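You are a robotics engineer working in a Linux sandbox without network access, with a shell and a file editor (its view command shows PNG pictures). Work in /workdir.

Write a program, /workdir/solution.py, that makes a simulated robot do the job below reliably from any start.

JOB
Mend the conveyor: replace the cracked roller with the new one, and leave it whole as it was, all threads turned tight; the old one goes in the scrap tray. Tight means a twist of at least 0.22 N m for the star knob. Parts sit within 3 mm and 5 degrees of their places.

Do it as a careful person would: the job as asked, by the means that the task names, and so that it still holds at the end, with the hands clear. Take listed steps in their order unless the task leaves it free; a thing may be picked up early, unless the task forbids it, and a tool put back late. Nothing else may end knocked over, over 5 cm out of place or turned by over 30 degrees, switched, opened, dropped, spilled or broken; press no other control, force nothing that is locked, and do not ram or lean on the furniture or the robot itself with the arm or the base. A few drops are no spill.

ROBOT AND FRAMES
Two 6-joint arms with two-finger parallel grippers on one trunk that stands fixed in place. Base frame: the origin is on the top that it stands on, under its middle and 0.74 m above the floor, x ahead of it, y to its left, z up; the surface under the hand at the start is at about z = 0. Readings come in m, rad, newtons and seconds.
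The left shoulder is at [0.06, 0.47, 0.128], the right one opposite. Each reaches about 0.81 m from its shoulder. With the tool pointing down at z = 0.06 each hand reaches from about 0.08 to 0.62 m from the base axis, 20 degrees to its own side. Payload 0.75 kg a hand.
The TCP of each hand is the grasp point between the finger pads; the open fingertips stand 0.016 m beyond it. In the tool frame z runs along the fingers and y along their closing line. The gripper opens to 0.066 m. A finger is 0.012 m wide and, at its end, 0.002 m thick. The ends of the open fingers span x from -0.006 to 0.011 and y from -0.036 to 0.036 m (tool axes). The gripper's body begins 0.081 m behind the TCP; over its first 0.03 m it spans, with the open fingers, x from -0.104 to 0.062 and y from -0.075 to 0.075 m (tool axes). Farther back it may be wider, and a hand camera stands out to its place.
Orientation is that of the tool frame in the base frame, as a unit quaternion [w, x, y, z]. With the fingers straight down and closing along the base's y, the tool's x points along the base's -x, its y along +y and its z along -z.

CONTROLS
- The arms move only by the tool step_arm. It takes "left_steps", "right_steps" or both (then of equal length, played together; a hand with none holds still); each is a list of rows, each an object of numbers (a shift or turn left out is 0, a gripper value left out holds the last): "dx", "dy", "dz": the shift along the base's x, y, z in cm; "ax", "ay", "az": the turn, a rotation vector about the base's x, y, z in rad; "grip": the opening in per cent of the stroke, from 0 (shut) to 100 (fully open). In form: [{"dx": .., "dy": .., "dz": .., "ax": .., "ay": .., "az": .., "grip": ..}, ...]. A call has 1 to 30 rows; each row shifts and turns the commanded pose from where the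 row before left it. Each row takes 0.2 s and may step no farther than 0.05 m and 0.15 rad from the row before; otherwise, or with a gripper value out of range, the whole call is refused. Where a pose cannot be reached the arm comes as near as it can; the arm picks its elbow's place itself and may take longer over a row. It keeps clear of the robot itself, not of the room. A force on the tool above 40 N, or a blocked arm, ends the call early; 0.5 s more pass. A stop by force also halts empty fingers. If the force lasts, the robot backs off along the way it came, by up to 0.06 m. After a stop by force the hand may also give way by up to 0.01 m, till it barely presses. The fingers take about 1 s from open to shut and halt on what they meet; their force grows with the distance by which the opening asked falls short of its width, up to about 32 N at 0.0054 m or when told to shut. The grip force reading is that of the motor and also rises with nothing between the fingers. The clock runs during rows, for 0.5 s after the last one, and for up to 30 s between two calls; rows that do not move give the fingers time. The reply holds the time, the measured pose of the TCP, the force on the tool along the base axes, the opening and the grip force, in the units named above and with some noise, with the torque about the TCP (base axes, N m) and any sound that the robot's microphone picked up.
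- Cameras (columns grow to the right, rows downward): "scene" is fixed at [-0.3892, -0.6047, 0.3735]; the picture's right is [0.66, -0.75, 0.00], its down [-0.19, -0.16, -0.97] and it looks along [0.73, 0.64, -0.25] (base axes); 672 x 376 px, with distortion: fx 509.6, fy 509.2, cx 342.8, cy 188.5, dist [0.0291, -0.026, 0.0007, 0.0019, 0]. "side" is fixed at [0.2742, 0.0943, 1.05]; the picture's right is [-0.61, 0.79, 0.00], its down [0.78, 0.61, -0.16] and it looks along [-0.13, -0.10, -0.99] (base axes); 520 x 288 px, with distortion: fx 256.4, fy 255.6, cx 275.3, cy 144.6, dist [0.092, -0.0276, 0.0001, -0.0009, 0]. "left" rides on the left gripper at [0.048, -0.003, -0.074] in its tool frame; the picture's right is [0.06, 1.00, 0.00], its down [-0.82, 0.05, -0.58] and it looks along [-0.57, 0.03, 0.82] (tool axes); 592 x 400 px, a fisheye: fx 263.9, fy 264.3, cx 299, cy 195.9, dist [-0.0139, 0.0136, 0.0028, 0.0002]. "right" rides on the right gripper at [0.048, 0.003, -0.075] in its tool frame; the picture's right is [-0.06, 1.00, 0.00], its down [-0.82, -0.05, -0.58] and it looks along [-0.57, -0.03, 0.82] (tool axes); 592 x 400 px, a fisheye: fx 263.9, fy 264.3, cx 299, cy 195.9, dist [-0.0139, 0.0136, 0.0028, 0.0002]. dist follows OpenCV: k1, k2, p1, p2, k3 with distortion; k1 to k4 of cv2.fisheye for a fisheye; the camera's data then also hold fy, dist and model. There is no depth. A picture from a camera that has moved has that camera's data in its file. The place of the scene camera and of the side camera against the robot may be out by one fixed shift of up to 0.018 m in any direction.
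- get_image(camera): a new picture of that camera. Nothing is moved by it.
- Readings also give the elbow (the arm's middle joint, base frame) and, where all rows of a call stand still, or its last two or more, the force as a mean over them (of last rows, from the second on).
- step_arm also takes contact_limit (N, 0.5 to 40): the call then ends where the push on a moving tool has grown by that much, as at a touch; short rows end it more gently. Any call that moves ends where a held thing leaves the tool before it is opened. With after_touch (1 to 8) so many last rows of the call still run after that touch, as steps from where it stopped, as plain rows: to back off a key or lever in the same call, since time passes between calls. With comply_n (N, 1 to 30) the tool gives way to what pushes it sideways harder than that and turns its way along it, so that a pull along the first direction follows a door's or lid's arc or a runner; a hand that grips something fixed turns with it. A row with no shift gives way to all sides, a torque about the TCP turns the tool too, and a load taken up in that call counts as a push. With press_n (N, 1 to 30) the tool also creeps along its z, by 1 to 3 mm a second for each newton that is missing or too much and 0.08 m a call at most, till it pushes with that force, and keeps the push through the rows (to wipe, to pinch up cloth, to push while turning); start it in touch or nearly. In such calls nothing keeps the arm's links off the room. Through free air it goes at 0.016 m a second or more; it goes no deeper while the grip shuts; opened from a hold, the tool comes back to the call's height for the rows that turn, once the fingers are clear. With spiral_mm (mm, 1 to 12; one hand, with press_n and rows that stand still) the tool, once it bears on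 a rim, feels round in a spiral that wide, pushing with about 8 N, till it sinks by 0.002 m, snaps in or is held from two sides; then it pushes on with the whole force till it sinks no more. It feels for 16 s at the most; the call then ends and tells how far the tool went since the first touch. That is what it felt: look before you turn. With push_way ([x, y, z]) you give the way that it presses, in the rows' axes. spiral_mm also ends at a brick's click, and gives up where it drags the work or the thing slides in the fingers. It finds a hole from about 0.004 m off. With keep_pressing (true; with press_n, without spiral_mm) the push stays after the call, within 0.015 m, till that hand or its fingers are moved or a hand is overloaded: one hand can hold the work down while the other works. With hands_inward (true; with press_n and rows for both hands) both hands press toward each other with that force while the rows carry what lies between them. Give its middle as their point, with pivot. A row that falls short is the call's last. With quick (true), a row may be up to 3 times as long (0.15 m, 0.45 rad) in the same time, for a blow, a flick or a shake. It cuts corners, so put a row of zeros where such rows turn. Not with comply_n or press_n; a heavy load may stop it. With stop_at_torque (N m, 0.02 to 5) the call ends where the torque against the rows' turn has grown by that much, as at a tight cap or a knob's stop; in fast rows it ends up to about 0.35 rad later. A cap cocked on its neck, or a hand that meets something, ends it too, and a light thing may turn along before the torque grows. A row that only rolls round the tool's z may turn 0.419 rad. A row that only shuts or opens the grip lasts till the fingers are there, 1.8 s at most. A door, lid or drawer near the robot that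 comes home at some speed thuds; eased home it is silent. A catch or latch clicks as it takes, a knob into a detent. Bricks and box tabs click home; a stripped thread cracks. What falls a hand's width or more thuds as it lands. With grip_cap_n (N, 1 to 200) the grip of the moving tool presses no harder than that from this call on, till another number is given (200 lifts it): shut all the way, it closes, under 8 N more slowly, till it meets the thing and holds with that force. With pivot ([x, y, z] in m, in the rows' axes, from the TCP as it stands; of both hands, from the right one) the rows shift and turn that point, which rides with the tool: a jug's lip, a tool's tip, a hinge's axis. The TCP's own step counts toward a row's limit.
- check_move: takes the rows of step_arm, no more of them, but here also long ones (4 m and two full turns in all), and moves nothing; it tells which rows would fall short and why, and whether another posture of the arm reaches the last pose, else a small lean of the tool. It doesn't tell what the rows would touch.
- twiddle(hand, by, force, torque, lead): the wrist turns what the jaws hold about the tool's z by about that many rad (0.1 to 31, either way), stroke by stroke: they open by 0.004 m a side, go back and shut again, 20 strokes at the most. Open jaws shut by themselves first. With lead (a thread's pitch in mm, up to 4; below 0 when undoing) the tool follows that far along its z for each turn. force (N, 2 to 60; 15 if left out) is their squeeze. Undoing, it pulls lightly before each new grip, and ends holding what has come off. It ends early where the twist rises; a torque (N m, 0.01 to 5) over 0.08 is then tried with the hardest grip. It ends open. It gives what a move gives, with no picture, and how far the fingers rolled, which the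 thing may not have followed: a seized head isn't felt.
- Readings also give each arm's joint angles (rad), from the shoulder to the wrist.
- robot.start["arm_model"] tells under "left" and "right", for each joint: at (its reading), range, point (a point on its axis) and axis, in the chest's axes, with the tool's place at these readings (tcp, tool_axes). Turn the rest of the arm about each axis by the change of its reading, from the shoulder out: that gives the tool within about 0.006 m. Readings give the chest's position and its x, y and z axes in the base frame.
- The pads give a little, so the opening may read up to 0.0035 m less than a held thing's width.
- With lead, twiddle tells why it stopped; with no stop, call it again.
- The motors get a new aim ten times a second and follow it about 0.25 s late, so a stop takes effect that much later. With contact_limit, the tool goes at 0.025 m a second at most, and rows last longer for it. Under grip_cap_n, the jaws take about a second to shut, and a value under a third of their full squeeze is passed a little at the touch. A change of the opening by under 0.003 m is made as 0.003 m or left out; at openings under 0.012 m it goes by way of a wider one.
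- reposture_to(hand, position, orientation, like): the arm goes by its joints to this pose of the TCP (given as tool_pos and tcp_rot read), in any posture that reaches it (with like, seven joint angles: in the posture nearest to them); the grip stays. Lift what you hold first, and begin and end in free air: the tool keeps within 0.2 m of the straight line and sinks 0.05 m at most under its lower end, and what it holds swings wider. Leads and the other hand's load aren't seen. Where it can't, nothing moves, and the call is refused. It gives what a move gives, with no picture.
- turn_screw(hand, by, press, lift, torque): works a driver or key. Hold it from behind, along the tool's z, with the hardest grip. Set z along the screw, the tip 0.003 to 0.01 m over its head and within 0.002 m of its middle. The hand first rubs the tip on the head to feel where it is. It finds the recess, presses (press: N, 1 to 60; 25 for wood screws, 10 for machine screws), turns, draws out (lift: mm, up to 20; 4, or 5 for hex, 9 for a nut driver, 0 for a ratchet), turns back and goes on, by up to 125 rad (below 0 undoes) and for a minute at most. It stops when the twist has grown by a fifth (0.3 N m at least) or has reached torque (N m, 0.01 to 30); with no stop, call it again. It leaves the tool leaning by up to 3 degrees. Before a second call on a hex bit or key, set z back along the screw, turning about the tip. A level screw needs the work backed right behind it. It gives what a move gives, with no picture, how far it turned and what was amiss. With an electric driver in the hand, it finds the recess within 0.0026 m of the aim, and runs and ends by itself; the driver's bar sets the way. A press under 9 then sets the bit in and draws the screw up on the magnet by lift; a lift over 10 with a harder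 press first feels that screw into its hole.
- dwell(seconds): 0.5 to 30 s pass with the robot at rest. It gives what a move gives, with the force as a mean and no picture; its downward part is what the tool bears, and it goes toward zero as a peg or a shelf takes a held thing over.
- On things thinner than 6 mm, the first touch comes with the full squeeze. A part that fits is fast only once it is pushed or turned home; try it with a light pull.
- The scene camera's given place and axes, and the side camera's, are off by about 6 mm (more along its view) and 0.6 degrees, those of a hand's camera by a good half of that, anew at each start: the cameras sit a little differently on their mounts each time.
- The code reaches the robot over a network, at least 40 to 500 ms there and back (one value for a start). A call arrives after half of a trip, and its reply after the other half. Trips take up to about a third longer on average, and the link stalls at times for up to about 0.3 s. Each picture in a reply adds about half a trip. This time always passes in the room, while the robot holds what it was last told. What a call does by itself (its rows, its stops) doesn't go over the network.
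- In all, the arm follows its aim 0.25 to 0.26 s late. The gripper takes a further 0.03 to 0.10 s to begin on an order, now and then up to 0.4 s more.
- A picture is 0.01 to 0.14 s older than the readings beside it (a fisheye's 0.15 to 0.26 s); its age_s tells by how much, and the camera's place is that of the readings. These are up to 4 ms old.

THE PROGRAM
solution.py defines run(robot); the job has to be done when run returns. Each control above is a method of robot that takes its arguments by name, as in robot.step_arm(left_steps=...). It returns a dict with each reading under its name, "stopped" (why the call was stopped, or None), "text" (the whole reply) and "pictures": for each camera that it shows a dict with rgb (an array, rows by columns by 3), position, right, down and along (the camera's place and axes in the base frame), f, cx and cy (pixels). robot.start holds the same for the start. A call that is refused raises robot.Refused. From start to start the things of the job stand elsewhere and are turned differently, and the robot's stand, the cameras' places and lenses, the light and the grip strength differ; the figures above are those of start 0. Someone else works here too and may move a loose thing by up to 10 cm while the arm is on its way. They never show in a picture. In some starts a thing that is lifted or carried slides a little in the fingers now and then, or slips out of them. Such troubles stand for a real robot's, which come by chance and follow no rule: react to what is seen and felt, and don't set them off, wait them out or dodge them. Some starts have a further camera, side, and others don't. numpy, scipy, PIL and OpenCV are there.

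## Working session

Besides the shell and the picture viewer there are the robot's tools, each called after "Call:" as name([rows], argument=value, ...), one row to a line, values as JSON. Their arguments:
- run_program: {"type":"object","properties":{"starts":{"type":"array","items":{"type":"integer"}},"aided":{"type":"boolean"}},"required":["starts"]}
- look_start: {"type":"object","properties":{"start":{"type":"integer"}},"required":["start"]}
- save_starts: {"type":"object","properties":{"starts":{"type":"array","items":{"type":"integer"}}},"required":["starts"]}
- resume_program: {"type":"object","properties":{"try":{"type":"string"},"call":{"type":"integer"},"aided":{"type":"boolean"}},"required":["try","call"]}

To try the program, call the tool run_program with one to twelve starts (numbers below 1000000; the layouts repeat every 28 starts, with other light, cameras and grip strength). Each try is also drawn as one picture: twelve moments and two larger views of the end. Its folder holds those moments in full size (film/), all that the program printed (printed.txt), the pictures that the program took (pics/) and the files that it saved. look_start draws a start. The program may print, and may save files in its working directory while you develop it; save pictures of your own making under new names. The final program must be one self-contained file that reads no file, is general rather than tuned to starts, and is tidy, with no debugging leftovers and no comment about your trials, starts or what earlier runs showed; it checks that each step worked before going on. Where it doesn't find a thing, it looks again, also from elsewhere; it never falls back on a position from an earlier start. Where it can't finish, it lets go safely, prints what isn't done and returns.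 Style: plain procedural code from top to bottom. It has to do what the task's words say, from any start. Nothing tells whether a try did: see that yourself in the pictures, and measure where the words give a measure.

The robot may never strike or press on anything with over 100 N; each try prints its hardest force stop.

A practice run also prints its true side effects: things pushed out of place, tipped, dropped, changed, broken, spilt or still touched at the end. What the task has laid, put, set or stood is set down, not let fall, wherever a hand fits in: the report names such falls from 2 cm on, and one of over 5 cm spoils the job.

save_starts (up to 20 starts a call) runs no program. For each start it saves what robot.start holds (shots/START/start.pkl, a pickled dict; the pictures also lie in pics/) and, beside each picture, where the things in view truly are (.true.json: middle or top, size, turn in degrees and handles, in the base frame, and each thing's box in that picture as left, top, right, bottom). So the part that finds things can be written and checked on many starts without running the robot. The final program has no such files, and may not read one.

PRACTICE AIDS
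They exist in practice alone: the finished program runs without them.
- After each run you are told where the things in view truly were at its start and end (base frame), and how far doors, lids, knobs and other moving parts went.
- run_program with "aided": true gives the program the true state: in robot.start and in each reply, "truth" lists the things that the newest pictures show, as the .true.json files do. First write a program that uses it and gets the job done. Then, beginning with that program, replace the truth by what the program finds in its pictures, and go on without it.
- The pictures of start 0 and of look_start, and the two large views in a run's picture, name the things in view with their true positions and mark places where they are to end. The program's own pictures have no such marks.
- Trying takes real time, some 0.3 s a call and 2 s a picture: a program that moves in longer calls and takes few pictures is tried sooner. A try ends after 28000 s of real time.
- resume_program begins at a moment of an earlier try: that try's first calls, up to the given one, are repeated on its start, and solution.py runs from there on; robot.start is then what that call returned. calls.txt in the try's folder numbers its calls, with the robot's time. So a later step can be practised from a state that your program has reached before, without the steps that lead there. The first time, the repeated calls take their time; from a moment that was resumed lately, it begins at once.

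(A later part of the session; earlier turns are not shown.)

View /workdir/v/a.png

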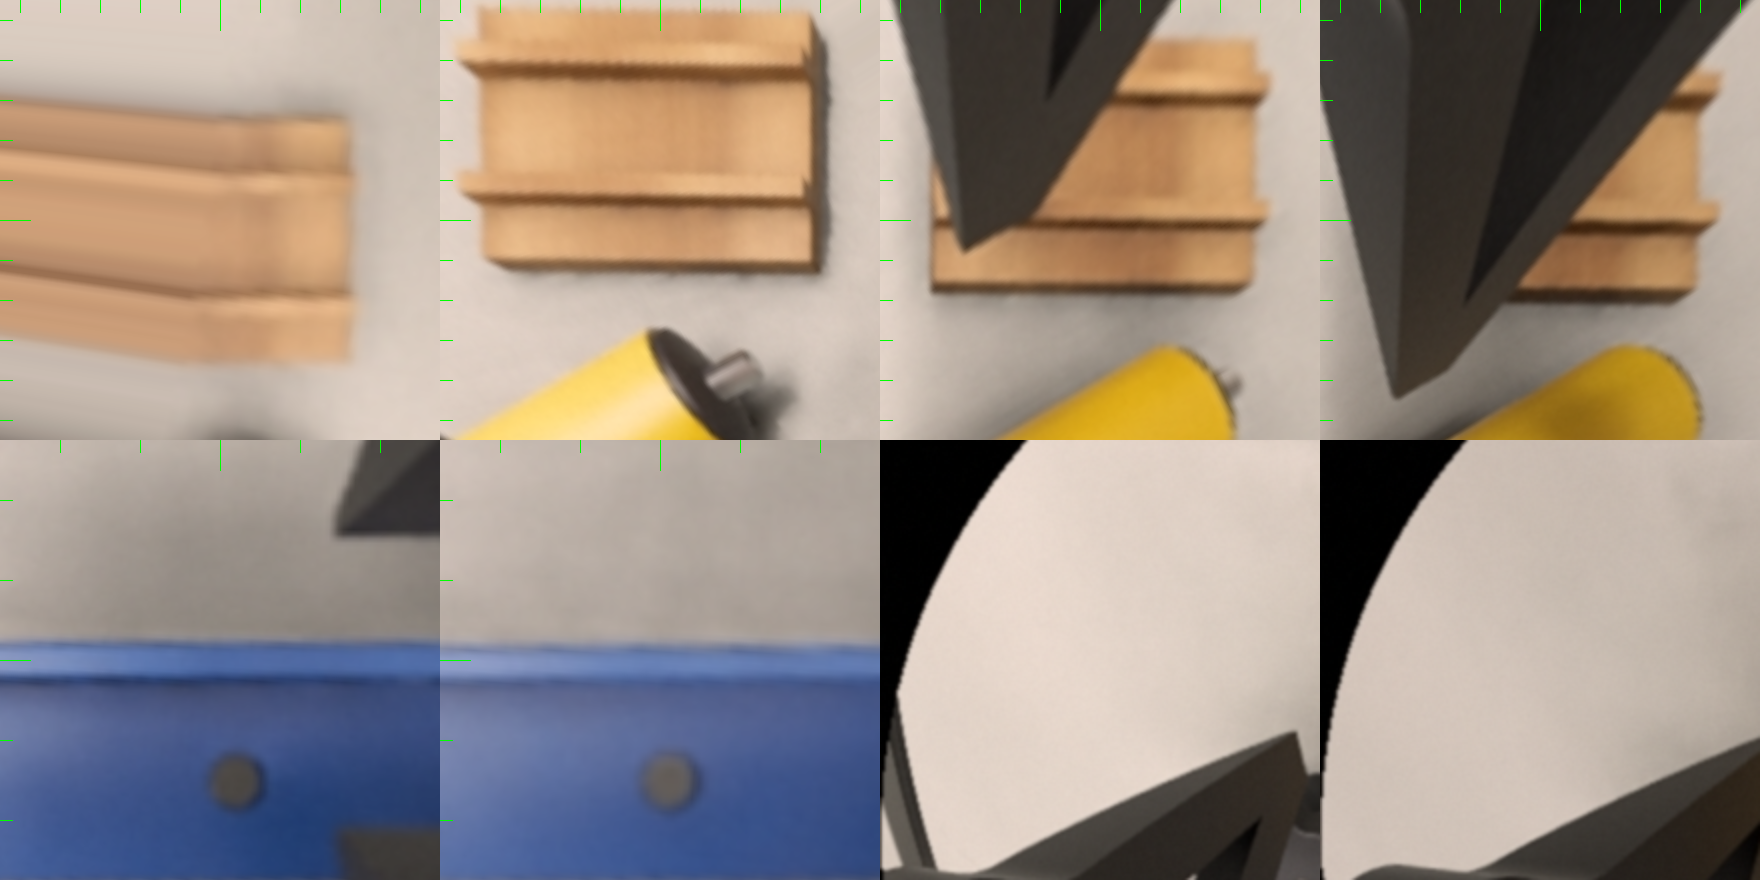

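```bash
cd /workdir && ls && wc -l src/*.py && cat build.sh && cat src/p1.py
```

```text
T011.pkl
__pycache__
build.sh
core0.py
dev.py
e1.py
e10.py
e11.py
e12.py
e2.py
e3.py
e4.py
e5.py
e6.py
e7.py
e8.py
e9.py
explib.py
fits.pkl
kin0.py
mont.py
mot0.py
mounts.pkl
off.py
pics
runs
sh.py
shots
solution.py
src
start0
t1.py
t10.py
t11.py
t12.py
t2.py
t3.py
t4.py
t5.py
t6.py
t7.py
t8.py
t9.py
tab.py
tab2.py
track.pkl
v
wrap.py
   46 src/devlib.py
  199 src/p1.py
  216 src/p2.py
  179 src/p3.py
  701 src/p4.py
   18 src/x1.py
   32 src/x2.py
 1391 total
#!/bin/bash
# build.sh last.py [try call]
cd /workdir/src
cat p1.py p2.py p3.py $1 devlib.py > ../solution.py
if [ -n "$2" ]; then sed -i "s/^RESUME=None/RESUME=('$2',$3)/" ../solution.py; fi
python3 -m py_compile ../solution.py
"""Mend the conveyor: knobs and guides off, the rollers swapped, guides and knobs on again.

Things are modelled as boxes and rods. They are found by their colour in the hand cameras and then
measured by fitting the model's outline. Fitting the conveyor also tells where the hand truly is.
Lengths are in m, angles in rad; poses are 4 x 4 matrices.
"""
from types import SimpleNamespace

import cv2
import numpy as np
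from scipy.spatial.transform import Rotation

cv2.setNumThreads(1)


# ---------------------------------------------------------------- poses and solids

def turn(v):
    return cv2.Rodrigues(np.array(v, float))[0]


def turn_of(R):
    return Rotation.from_matrix(R).as_rotvec()


def frame(p=(0, 0, 0), R=np.eye(3)):
    T = np.eye(4)
    T[:3, :3], T[:3, 3] = R, p
    return T


def level(p, yaw=0.):
    return frame(p, turn([0, 0, yaw]))


def down(p, yaw=0.):
    """A tool pose with the fingers straight down."""
    return level(p, yaw) @ np.diag([-1., 1, -1, 1])


def raised(T, dz):
    return frame([0, 0, dz]) @ T


def turned(v, pivot):
    R = turn(v)
    return frame(pivot - R @ pivot, R)


def inv(T):
    return frame(-T[:3, :3].T @ T[:3, 3], T[:3, :3].T)


def put(T, P):
    return np.asarray(P) @ T[:3, :3].T + T[:3, 3]


def apart(A, B):
    """The shift and the turn that lead from pose A to pose B."""
    return np.r_[B[:3, 3] - A[:3, 3], turn_of(B[:3, :3] @ A[:3, :3].T)]


def between(A, B, share):
    d = apart(A, B) * share
    return frame(A[:3, 3] + d[:3], turn(d[3:]) @ A[:3, :3])


def heading(T):
    return np.arctan2(T[1, 0], T[0, 0])


def length(v):
    return np.linalg.norm(v, axis=-1)


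def unit(v):
    return v / np.maximum(length(v), 1e-12)[..., None]


def ramp(x, zero, one):
    return np.clip((x - zero) / (one - zero), 0, 1)


NONE, GREY, BLUE, WARM, RED, DARK, YELLOW, BROWN = range(8)


def box(low, high, colour=GREY):
    low, high = np.array(low, float), np.array(high, float)
    return 'box', frame((low + high) / 2), abs(high - low) / 2, colour


def rod(a, b, radius, colour=GREY):
    a, b = np.array(a, float), np.array(b, float)
    R = Rotation.align_vectors([unit(b - a)], [[0, 0, 1]])[0].as_matrix()
    return 'rod', frame((a + b) / 2, R), np.array([radius, radius, length(b - a) / 2]), colour


def moved(T, solids):
    return [(kind, T @ F, half, colour) for kind, F, half, colour in solids]


def clearance(P, solids):
    """The distance of each point from the nearest solid, below zero inside one."""
    nearest = np.ones(P.shape[:-1])
    for kind, F, half, _ in solids:
        p = abs(put(inv(F), P))
        if kind == 'box':
            d = p - half
        else:
            d = np.stack([length(p[..., :2]), p[..., 2]], -1) - half[1:]
        nearest = np.minimum(nearest, length(np.maximum(d, 0)) + np.minimum(d.max(-1), 0))
    return nearest


def cast(solids, rays):
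    """The depth and the colour that each ray from the origin meets first."""
    depth, met = np.full(len(rays), np.inf), np.full(len(rays), NONE)
    for kind, F, half, colour in solids:
        o, d = inv(F)[:3, 3], rays @ F[:3, :3]
        d = np.where(abs(d) < 1e-9, 1e-9, d)
        a, b = (-half - o) / d, (half - o) / d
        near, far = np.minimum(a, b), np.maximum(a, b)
        if kind == 'box':
            enter, leave = near.max(1), far.min(1)
        else:
            a, b = d[:, 0] ** 2 + d[:, 1] ** 2, d[:, :2] @ o[:2]
            square = b * b - a * (o[:2] @ o[:2] - half[0] ** 2)
            root = np.sqrt(np.maximum(square, 0))
            enter = np.where(square > 0, np.maximum((-b - root) / a, near[:, 2]), np.inf)
            leave = np.minimum((-b + root) / a, far[:, 2])
        hit = (enter < leave) & (enter > 0) & (enter < depth)
        depth[hit], met[hit] = enter[hit], colour
    return depth, met


def outline(solids, pitch):
    """Points, directions and colours along the solids' edges, as seen from the origin."""
    points, ways, shades = [], [], []
    for kind, F, half, colour in solids:
        p, t, lines = [], [], []
        if kind == 'box':
            lines = [(np.roll([0, a, b], axis) * half, axis) for axis in range(3) for a in (-1, 1) for b in (-1, 1)]
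        else:
            o = inv(F)[:3, 3]
            if length(o[:2]) > 1.02 * half[0]:
                sides = np.arctan2(o[1], o[0]) + np.array([-1, 1]) * np.arccos(half[0] / length(o[:2]))
                lines = [(np.array([np.cos(a), np.sin(a), 0]) * half, 2) for a in sides]
            a = np.linspace(0, 2 * np.pi, max(8, int(2 * np.pi * half[0] / pitch)), endpoint=False)
            for end in (-1, 1):
                p.append(np.column_stack([np.cos(a), np.sin(a), end + 0 * a]) * half)
                t.append(np.column_stack([-np.sin(a), np.cos(a), 0 * a]))
        for middle, axis in lines:
            n, way = max(1, int(2 * half[axis] / pitch)), np.eye(3)[axis]
            p.append(middle + ((np.arange(n)[:, None] + .5) / n * 2 - 1) * half[axis] * way)
            t.append(np.tile(way, (n, 1)))
        points.append(put(F, np.vstack(p)))
        ways.append(np.vstack(t) @ F[:3, :3].T)
        shades.append(np.full(len(points[-1]), colour))
    return np.vstack(points), np.vstack(ways), np.concatenate(shades)


# ---------------------------------------------------------------- the parts

# The conveyor's frame: origin on the table under its middle, the rollers along x.
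WALL_TOP, FLANGE_TOP, AXLE_HEIGHT, STUD_TOP = .050, .054, .046, .066
STUD_X, UPRIGHT_X = .072, .057
SLOTS = (-.09, -.03, .03, .09)
ROLLER_RADIUS, KNOB_HEIGHT = .016, .042
THREAD_PITCH, KNOB_TWIST = .001, .34

FRAME = [box([s * .055, -.125, 0], [s * .085, .125, WALL_TOP]) for s in (-1, 1)] \
    + [box([-.055, -.155, 0], [.055, .155, .004])]
# A guide: origin under the middle of its upright, x along it, the flange towards -y.
GUIDE = [box([-.125, -.028, 0], [.125, .002, .004], BLUE), box([-.125, -.002, 0], [.125, .002, .026], BLUE)]
# A roller: origin in its middle, x along it.
ROLLER = [rod([-.0502, 0, 0], [.0502, 0, 0], .0159, WARM), rod([-.064, 0, 0], [.064, 0, 0], .004)]
# A knob: origin under its hub.
KNOB = [rod([0, 0, 0], [0, 0, .030], .010, DARK), rod([0, 0, .030], [0, 0, KNOB_HEIGHT], .0122, DARK)] \
    + [moved(level([0, 0, 0], a), [rod([.0114, 0, .030], [.0114, 0, KNOB_HEIGHT], .0048, DARK)])[0]
       for a in np.arange(5) * 2 * np.pi / 5]
TRAY = [box([-.09, -.05, 0], [.09, .05, .035], RED)]
TRAY_FLOOR = .004


def guide_seat(side):
    return level([side * UPRIGHT_X, 0, WALL_TOP], side * np.pi / 2)


def knob_seat(side):
    return level([side * STUD_X, 0, FLANGE_TOP])


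def roller_seat(y):
    return level([0, y, AXLE_HEIGHT])


WHOLE = FRAME + [s for side in (-1, 1) for s in moved(guide_seat(side), GUIDE) + moved(knob_seat(side), KNOB)] \
    + [s for y in SLOTS for s in moved(roller_seat(y), ROLLER)]
```

```bash
cd /workdir && cat src/p2.py
```

```text
# ---------------------------------------------------------------- pictures

# The outline of a finger's face that the hand camera sees, in the tool frame, with the jaws shut.
FINGER = np.array([[16.87, 18.63, -23.06], [8.88, .58, 17.48], [-.67, -.08, 15.73], [-27.17, 7.29, -56.73]]) / 1000
CELL = .004
GRID = np.stack(np.meshgrid(np.arange(-.28, .72, CELL), np.arange(-.72, .72, CELL), indexing='ij'), -1)


def camera_frame(pic):
    U, _, V = np.linalg.svd(np.column_stack([pic['right'], pic['down'], pic['along']]))
    return frame(pic['position'], U @ V)


def project(pic, P):
    """Points in a hand camera's frame to pixels."""
    k, r = pic['dist'], np.maximum(length(P[..., :2]), 1e-9)
    a = np.arctan2(r, P[..., 2])
    bent = a * (1 + k[0] * a ** 2 + k[1] * a ** 4 + k[2] * a ** 6 + k[3] * a ** 8)
    return P[..., :2] * (bent / r)[..., None] * [pic['f'], pic['fy']] + [pic['cx'], pic['cy']]


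def rays(pic, uv):
    scale = np.array([pic['f'], pic['fy']])
    guess = (uv - [pic['cx'], pic['cy']]) / scale
    for _ in range(4):
        a = np.maximum(length(guess), 1e-9)[..., None]
        ray = np.concatenate([guess * np.sin(a) / a, np.cos(a)], -1)
        guess = guess + (uv - project(pic, ray)) / scale
    return ray


def sample(image, uv, border=cv2.BORDER_REPLICATE):
    at = uv.astype(np.float32).reshape(len(uv), -1, 2)
    return cv2.remap(image, at, None, cv2.INTER_LINEAR, borderMode=border).reshape(uv.shape[:-1] + image.shape[2:])


def in_sight(pic, uv):
    return sample(pic['sight'], uv, cv2.BORDER_CONSTANT) == 255


def across(pic, P, ways):
    """Where edge points fall in the picture, and the edges' normals there."""
    uv = project(pic, P)
    t = unit(project(pic, P + 1e-4 * ways) - uv)
    return uv, np.column_stack([-t[:, 1], t[:, 0]])


def prepare(pic, mount, gap):
    """Adds a white-balanced image, its brightness, and the part that the fingers leave in sight."""
    rgb = pic['rgb'].astype(np.float32)
    some = rgb[::3, ::3].reshape(-1, 3)
    grey = some[(some.max(1) > 60) & (some.max(1) < 250) & (some.min(1) > .72 * some.max(1))]
    gain = 1 / np.median(grey / grey.mean(1, keepdims=True), 0) if len(grey) > 50 else np.ones(3)
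    height, width = rgb.shape[:2]
    sight = np.zeros((height, width), np.uint8)
    cv2.circle(sight, (round(pic['cx']), round(pic['cy'])), width // 2 - 6, 255, -1)
    jaw = np.vstack([[.035, .15, -.04], [.03, .045, -.037], [.026, .012, -.04], FINGER,
                     [-.03, .008, -.08], [-.03, .1, -.12]])
    finger = np.vstack([FINGER[0] + .45 * (FINGER[0] - FINGER[1]), FINGER[1:]])
    for side in (-1, 1):
        for corners, closing in ((jaw, [[width / 2 + side * width, 2 * height]]), (finger, np.zeros((0, 2)))):
            P = (corners + [0, gap / 2, 0]) * [1, side, 1]
            uv = project(pic, put(inv(mount), np.vstack([np.linspace(a, b, 8) for a, b in zip(P, P[1:])])))
            cv2.fillPoly(sight, [np.round(np.vstack([uv, closing])).astype(np.int32)], 0)
    sight[-30:] = 0
    return dict(pic, image=cv2.GaussianBlur(rgb * gain.astype(np.float32), (0, 0), .5),
                bright=float(np.percentile(rgb.max(2), 80)), sight=cv2.erode(sight, np.ones((7, 7), np.uint8)))


def colours(pic, rgb):
    """How far each pixel has each colour, from 0 to 1."""
    r, g, b = rgb[..., 0], rgb[..., 1], rgb[..., 2]
    has = np.zeros(rgb.shape[:-1] + (8,), np.float32)
    rich, hue = (r - b) / (r + b + 30), (r - g) / np.maximum(r - b, 1)
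    has[..., BLUE] = ramp(-rich, .04, .2)
    has[..., WARM] = ramp(rich, .08, .4) * ramp(hue, .85, .7)
    has[..., RED] = ramp(rich, .1, .25) * ramp(hue, .7, .85)
    has[..., YELLOW] = ramp(rich, .1, .25) * ramp(hue, .38, .28)
    has[..., BROWN] = ramp(rich, .1, .2) * ramp(hue, .28, .38) * ramp(hue, .85, .7)
    has[..., DARK] = ramp(np.log((rgb.max(-1) + 5) / pic['bright']), 0, -2) * ramp(abs(rich), .3, .12)
    return has


def find_mount(pic, given, gap):
    """Where the camera truly sits in the tool frame, from the fingers' outline in its picture."""
    P, ways = [], []
    for side in (-1, 1):
        corners = (FINGER + [0, gap / 2, 0]) * [1, side, 1]
        for a, b, shares in zip(corners, corners[1:], ((.15, .93, 12), (.3, .7, 3), (.05, .85, 14))):
            P.append(a + np.linspace(*shares)[:, None] * (b - a))
            ways.append(np.tile(-side * unit(b - a), (shares[2], 1)))
    P, ways, x = np.vstack(P), np.vstack(ways), np.zeros(6)
    grey = pic['rgb'].max(2).astype(np.float32)
    bright = np.percentile(grey, 75)

    def mount(x):
        return frame(given[:3, 3] + .004 * x[:3], turn(.005 * x[3:]) @ given[:3, :3])

    def misses(x):
        return ((project(pic, put(inv(mount(x)), P)) - seen) * normal).sum(1)

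    for reach in (30, 20, 10, 5, 3):
        T = inv(mount(x))
        uv, normal = across(pic, put(T, P), ways @ T[:3, :3].T)
        steps = np.arange(-reach - 4, reach + 4.01, .5)
        profile = sample(grey, uv[:, None] + steps[:, None] * normal[:, None])
        outer, inner = profile[:, :-8], profile[:, 8:]
        drop = np.log((outer + 15) / (inner + 15)) * ramp(inner / bright, .8, .5) * ramp(outer / bright, .4, .7)
        window = np.clip(drop.argmax(1)[:, None] + np.arange(-2, 11), 0, len(steps) - 1)
        slope = np.maximum(-np.diff(np.take_along_axis(profile, window, 1)), 0) ** 2
        seen = uv + ((slope * (steps[window][:, :-1] + .25)).sum(1) / (slope.sum(1) + 1e-9))[:, None] * normal
        for _ in range(5):
            x = descend(misses, x, 4 * (drop.max(1) > .2) / (1 + (6 * misses(x) / reach) ** 2))
    return mount(x), np.mean(abs(misses(x)) < .7)


def descend(misses, x, weights):
    """One least-squares step, with x held lightly to zero."""
    r = misses(x)
    J = np.column_stack([(misses(x + e) - r) / 1e-3 for e in np.eye(len(x)) * 1e-3])
    return x - np.linalg.solve(J.T @ (J * weights[:, None]) + np.eye(len(x)), J.T @ (weights * r) + x)


def visible_edges(pic, solids, others, shades, pitch):
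    """The points of the solids' outline at which one of these colours ends, with inward normals."""
    P, ways, inside = outline([s for s in solids if s[3] in shades], pitch)
    uv, normal = across(pic, P, ways)
    keep = in_sight(pic, uv) & in_sight(pic, uv + 3 * normal) & in_sight(pic, uv - 3 * normal)
    keep &= cast(solids + others, unit(P))[0] > length(P) - .0008
    P, uv, normal, inside = P[keep], uv[keep], normal[keep], inside[keep]
    met = np.array([cast(solids + others, rays(pic, uv + s * normal))[1] for s in (-3, -.3, .3, 3)])
    backwards = met[2] != inside
    normal[backwards], met[:, backwards] = -normal[backwards], met[::-1, backwards]
    keep = (met[2:] == inside).all(0) & (met[:2] != inside).all(0)
    return P[keep], uv[keep], normal[keep], inside[keep], met[1, keep]


def seek(pic, uv, normal, inside, outside, reach):
    """Finds the change of colour along each normal; gives its place and how plain it is."""
    steps = np.arange(-reach - 3, reach + 3.01, .5)
    at = uv[:, None] + steps[:, None] * normal[:, None]
    along = np.column_stack([-normal[:, 1], normal[:, 0]])[:, None]
    rgb = sum(sample(pic['image'], at + s * along) for s in (-1, 0, 1)) / 3
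    has, each, n = colours(pic, rgb), np.arange(len(uv)), len(steps) - 12
    lead = has[each, :, inside] - has[each, :, outside]
    rise = sum(lead[:, 6 + a:6 + a + n] - lead[:, 6 - a:6 - a + n] for a in (1, 2, 4, 6)) / 4
    rise *= ramp(has[each, :, inside][:, 11:11 + n], .1, .45) * in_sight(pic, at[:, 6:-6])
    best = (rise * (1 - .25 * (steps[6:-6] / reach) ** 2)).argmax(1)
    window = best[:, None] + np.arange(13)
    piece = rgb[each[:, None], window]
    change = piece[:, -2:].mean(1) - piece[:, :2].mean(1)
    slope = np.maximum((np.diff(piece, axis=1) * change[:, None]).sum(2), 0) ** 2
    offset = (slope * (steps[window][:, :-1] + .25)).sum(1) / (slope.sum(1) + 1e-9)
    return uv + offset[:, None] * normal, ramp(rise[each, best], .1, .3)


def fit(pic, T, solids, others, spread, pivot=None, reaches=(12, 6, 3, 2), shades=None):
    """Fits a model's outline to the picture. T, the others and the pivot are in the camera's frame.

    spread says how far T may be off along and about its own axes. Gives the pose, the number of
    outline points that were met, and their share of those in sight.
    """
    pivot = T[:3, 3] if pivot is None else pivot
    axes = np.kron(np.eye(2), T[:3, :3]) * spread
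    shades = shades or [solids[0][3]]
    pitch = np.clip(length(T[:3, 3]) / 60, .001, .003) if DARK in shades else .003

    def change(x):
        d = axes @ x
        return frame(d[:3]) @ turned(d[3:], pivot)

    def misses(x):
        return ((project(pic, put(change(x), P)) - seen) * normal).sum(1)

    x = np.zeros(6)
    for reach in reaches:
        P, uv, normal, inside, outside = visible_edges(pic, moved(change(x) @ T, solids), others, shades, pitch)
        if len(P) < 8:
            return T, 0, 0.
        P = put(inv(change(x)), P)
        seen, plain = seek(pic, uv, normal, inside, outside, reach)
        for scale in np.array([.5, .35, .25, .2, .2]) * reach:
            x = descend(misses, x, plain / (1 + (misses(x) / scale) ** 2) ** 2 / max(1., scale) ** 2 / 2)
    met = (plain > .3) & (abs(misses(x)) < 1.2)
    pic['debug'] = dict(uv=project(pic, put(change(x), P)), seen=seen, met=met, r=misses(x), P=put(inv(T), P))  # DEV
    return change(x) @ T, int(met.sum()), met.mean()


def table_view(pic, height, hidden_by=()):
    """The colours on a level plane, cell by cell of GRID, and which cells are in sight."""
    P = put(inv(pic['frame']), np.dstack([GRID, np.full(GRID.shape[:2], height)]))
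    uv = project(pic, P)
    seen = in_sight(pic, uv) & (P[..., 2] > 0) & (length(P) < 2.2 * (pic['frame'][2, 3] - height))
    seen[seen] = cast(moved(inv(pic['frame']), hidden_by), unit(P[seen]))[1] == NONE
    return colours(pic, sample(pic['image'], uv)) * seen[..., None], seen


def match(view, solids, shades, yaws):
    """How well the solids, seen from above, match the view with their origin at each cell.

    shades maps the solids' colours to the colours to look for. Gives the best score and its yaw.
    """
    n = int(max(length(F[:2, 3]) + length(half) for _, F, half, _ in solids) / CELL) + 5
    cells = np.mgrid[-n:n + 1, -n:n + 1].reshape(2, -1).T * CELL
    met = cast(moved(frame([0, 0, -9]), solids), unit(np.c_[cells, np.full(len(cells), -9.)]))[1]
    scores = np.zeros((len(yaws),) + view.shape[:2], np.float32)
    for own, sought in shades.items():
        body = (met == own).reshape(2 * n + 1, -1).astype(np.float32)
        rim = cv2.dilate(body, np.ones((9, 9))) - cv2.dilate(body, np.ones((3, 3)))
        stencil, plane = (body / body.sum() - rim / rim.sum()) / len(shades), view[..., sought].copy()
        for score, yaw in zip(scores, yaws):
            spin = cv2.getRotationMatrix2D((n, n), np.degrees(yaw), 1)
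            score += cv2.filter2D(plane, -1, cv2.warpAffine(stencil, spin, body.shape), borderType=cv2.BORDER_CONSTANT)
    return scores.max(0), np.array(yaws)[scores.argmax(0)]
```

```bash
cd /workdir && cat src/p3.py
```

```text
# ---------------------------------------------------------------- the arms

HANDS = {'left': 1, 'right': -1}
JOINTS = [0, 1, 3, 4, 5, 6]
# How far friction holds each joint back from its aim.
PLAY = np.array([2.5, 13., 7.5, 4., 4., 2.]) / 1000
OPEN, WRIST_BACK, STRETCH, ROLL_RANGE = .066, .2, .598, 2.98

job = SimpleNamespace()


class Trouble(Exception):
    """A step could not be done."""


def forward(arm, q):
    """The tool's pose, as it is read, and the Jacobian at these joint angles."""
    model, T, axes, points = arm.model, frame(arm.chest), [], []
    for j, angle in zip(JOINTS, q):
        axis, point = unit(np.array(model['axis'][j])), np.array(model['point'][j])
        axes.append(T[:3, :3] @ axis)
        points.append(put(T, point))
        T = T @ turned(axis * (angle - model['at'][j]), point)
    T = T @ arm.tool
    return T, np.hstack([np.cross(axes, T[:3, 3] - np.array(points)), axes]).T


def take_readings(reply):
    for arm in job.arms.values():
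        q = np.array(reply[arm.name + '_joint angles'])[JOINTS]
        T, J = forward(arm, q)
        miss = np.array(reply[arm.name + '_tool_pos']) - T[:3, 3]
        arm.q = q + np.linalg.lstsq(np.vstack([5 * J[:3], np.eye(6)]), np.r_[5 * miss, np.zeros(6)], rcond=None)[0]
        arm.read = forward(arm, arm.q)[0]
        arm.gap = reply[arm.name + '_finger_gap']
        arm.force = np.array(reply[arm.name + '_contact_force'])
        arm.twist = -np.array(reply[arm.name + '_ft_torque']) @ arm.read[:3, 2]
    job.reply = reply  # DEV


def corrected(arm, read):
    """A reading of the tool's pose, less the error that the camera last showed."""
    return frame(read[:3, 3] + arm.shift, arm.tilt @ read[:3, :3])


def pose(arm):
    return corrected(arm, arm.read)


def as_read(arm, T):
    return frame(T[:3, 3] - arm.shift, arm.tilt.T @ T[:3, :3])


def stretch(arm, T):
    return length(put(as_read(arm, T), [0, 0, -WRIST_BACK]) - arm.shoulder)


def within_reach(arm, T):
    """The pose, leant towards the shoulder as far as is needed to reach it."""
    for _ in range(90):
        if stretch(arm, T) < STRETCH:
            break
        T = turned(.008 * unit(np.cross(T[:3, 2], T[:3, 3] - arm.shoulder)), T[:3, 3]) @ T
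    return T


def joints_for(arm, T):
    want, q = as_read(arm, within_reach(arm, T)), arm.q
    d = apart(arm.read, want)
    n = 1 + int(max(length(d[:3]) / .03, length(d[3:]) / .2))
    for share in np.minimum(np.arange(1, n + 4) / n, 1):
        F, J = forward(arm, q)
        q = q + np.linalg.solve(J.T @ J + 1e-6 * np.eye(6), J.T @ apart(F, between(arm.read, want, share)))
    q[5] = np.clip((q[5] + np.pi) % (2 * np.pi) - np.pi, -ROLL_RANGE - .05, ROLL_RANGE + .05)
    return q


def play(arm, rows, **options):
    """Plays the rows; gives the reason if they were stopped."""
    for first in range(0, len(rows), 30):
        reply = job.robot.step_arm(**{arm.name + '_steps': rows[first:first + 30]}, **options)
        take_readings(reply)
        if reply['stopped']:
            note('STOP', reply['stopped'])  # DEV
            arm.aim = arm.q
            return reply['stopped']
    return None


def row(d):
    return dict(zip(('dx', 'dy', 'dz', 'ax', 'ay', 'az'), map(float, np.r_[100 * d[:3], d[3:]])))


def grip_row(gap):
    return {'grip': float(np.clip(gap / OPEN * 100, 0, 100))}


def roll_rows(arm, angle, step=.41):
    """Rows that roll the tool about its z; above zero is clockwise from above."""
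    T, J = forward(arm, arm.aim)
    n = 1 + int(abs(angle) / step)
    arm.aim = arm.aim + np.eye(6)[5] * angle * np.sign(J[3:, 5] @ T[:3, 2])
    return [row(np.r_[0, 0, 0, T[:3, 2] * angle / n])] * n


def aim_at(arm, aim, step=.035, **options):
    """Takes the commanded pose along a straight line to that of these joint angles."""
    A, B = forward(arm, arm.aim)[0], forward(arm, aim)[0]
    swing = max(abs(aim - arm.aim).max(), length(apart(A, B)[3:]))
    n = 1 + int(max(length(B[:3, 3] - A[:3, 3]) / step, swing / min(.13, 6 * step)))
    while True:
        way = [frame(A[:3, 3] + s * (B[:3, 3] - A[:3, 3]), forward(arm, arm.aim + s * (aim - arm.aim))[0][:3, :3])
               for s in np.linspace(0, 1, n + 1)]
        steps = [apart(a, b) for a, b in zip(way, way[1:])]
        if max(length(d[3:]) for d in steps) < .145:
            break
        n += 1
    arm.aim = aim
    return play(arm, [row(d) for d in steps] + [row(np.zeros(6))], **options)


def move(arm, T, touching=False, **options):
    """Goes to a pose, leading each joint by its friction. Moves in free air teach the sag and the friction."""
    q, before = joints_for(arm, T), arm.q
    way = q - before
    if abs(way).max() > .2:
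        way = q - joints_for(arm, between(pose(arm), T, .8))
        way[5] = q[5] - before[5]
    sense = np.sign(way) * (abs(way) > .0007 * np.array([1, 1, 1, 2, 2, 2]))
    stopped = aim_at(arm, q + arm.sag + sense * arm.play, **options)
    if not stopped and not touching:
        miss, far = np.clip(q - arm.q, -.03, .03), abs(q - before) > .03
        arm.sag = arm.sag + np.where(far, .5, .4) * miss * abs(sense)
        arm.play = np.clip(arm.play + np.where(far, 0, .25) * miss * sense, .4 * PLAY, 1.7 * PLAY)
    return stopped


def settle(arm, T, within=.001, tries=5):
    """Moves until the tool is that near the pose."""
    T = within_reach(arm, T)
    for _ in range(tries):
        d = apart(pose(arm), T)
        if (length(d[:3]) < within and length(d[3:]) < 8 * within) or move(arm, T, step=.015):
            break
    note('  settle', mm(apart(pose(arm), T)[:3]), deg(apart(pose(arm), T)[3:]), _)  # DEV


def relax(arm):
    """Puts the aim where the arm is, so that it neither presses nor creeps."""
    aim_at(arm, arm.q + arm.sag)


def jaws(arm, gap):
    play(arm, [grip_row(gap)])


def picture(arm):
    pic = prepare(job.robot.get_image(camera=arm.name)['pictures'][arm.name], arm.mount, arm.gap)
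    pic['frame'], pic['read'] = pose(arm) @ arm.mount, arm.read
    keep(arm, pic)  # DEV
    return pic


def set_up(robot):
    job.robot, job.arms, start = robot, {}, robot.start
    for name, side in HANDS.items():
        model, chest = start['arm_model'][name], np.array(start['chest position'])
        U, _, V = np.linalg.svd(np.array(model['tool_axes']).T)
        job.arms[name] = SimpleNamespace(
            name=name, side=side, model=model, chest=chest, tool=frame(model['tcp'], U @ V),
            shoulder=chest + model['point'][1], shift=np.zeros(3), tilt=np.eye(3), sag=np.zeros(6), play=PLAY)
    take_readings(start)
    for arm in job.arms.values():
        arm.aim, pic = arm.q, start['pictures'][arm.name]
        arm.given = inv(arm.read) @ camera_frame(pic)
        arm.mount, arm.mount_share = find_mount(pic, arm.given, arm.gap)
        note('mount', arm.name, mm(arm.mount[:3, 3]), arm.mount_share)  # DEV
```

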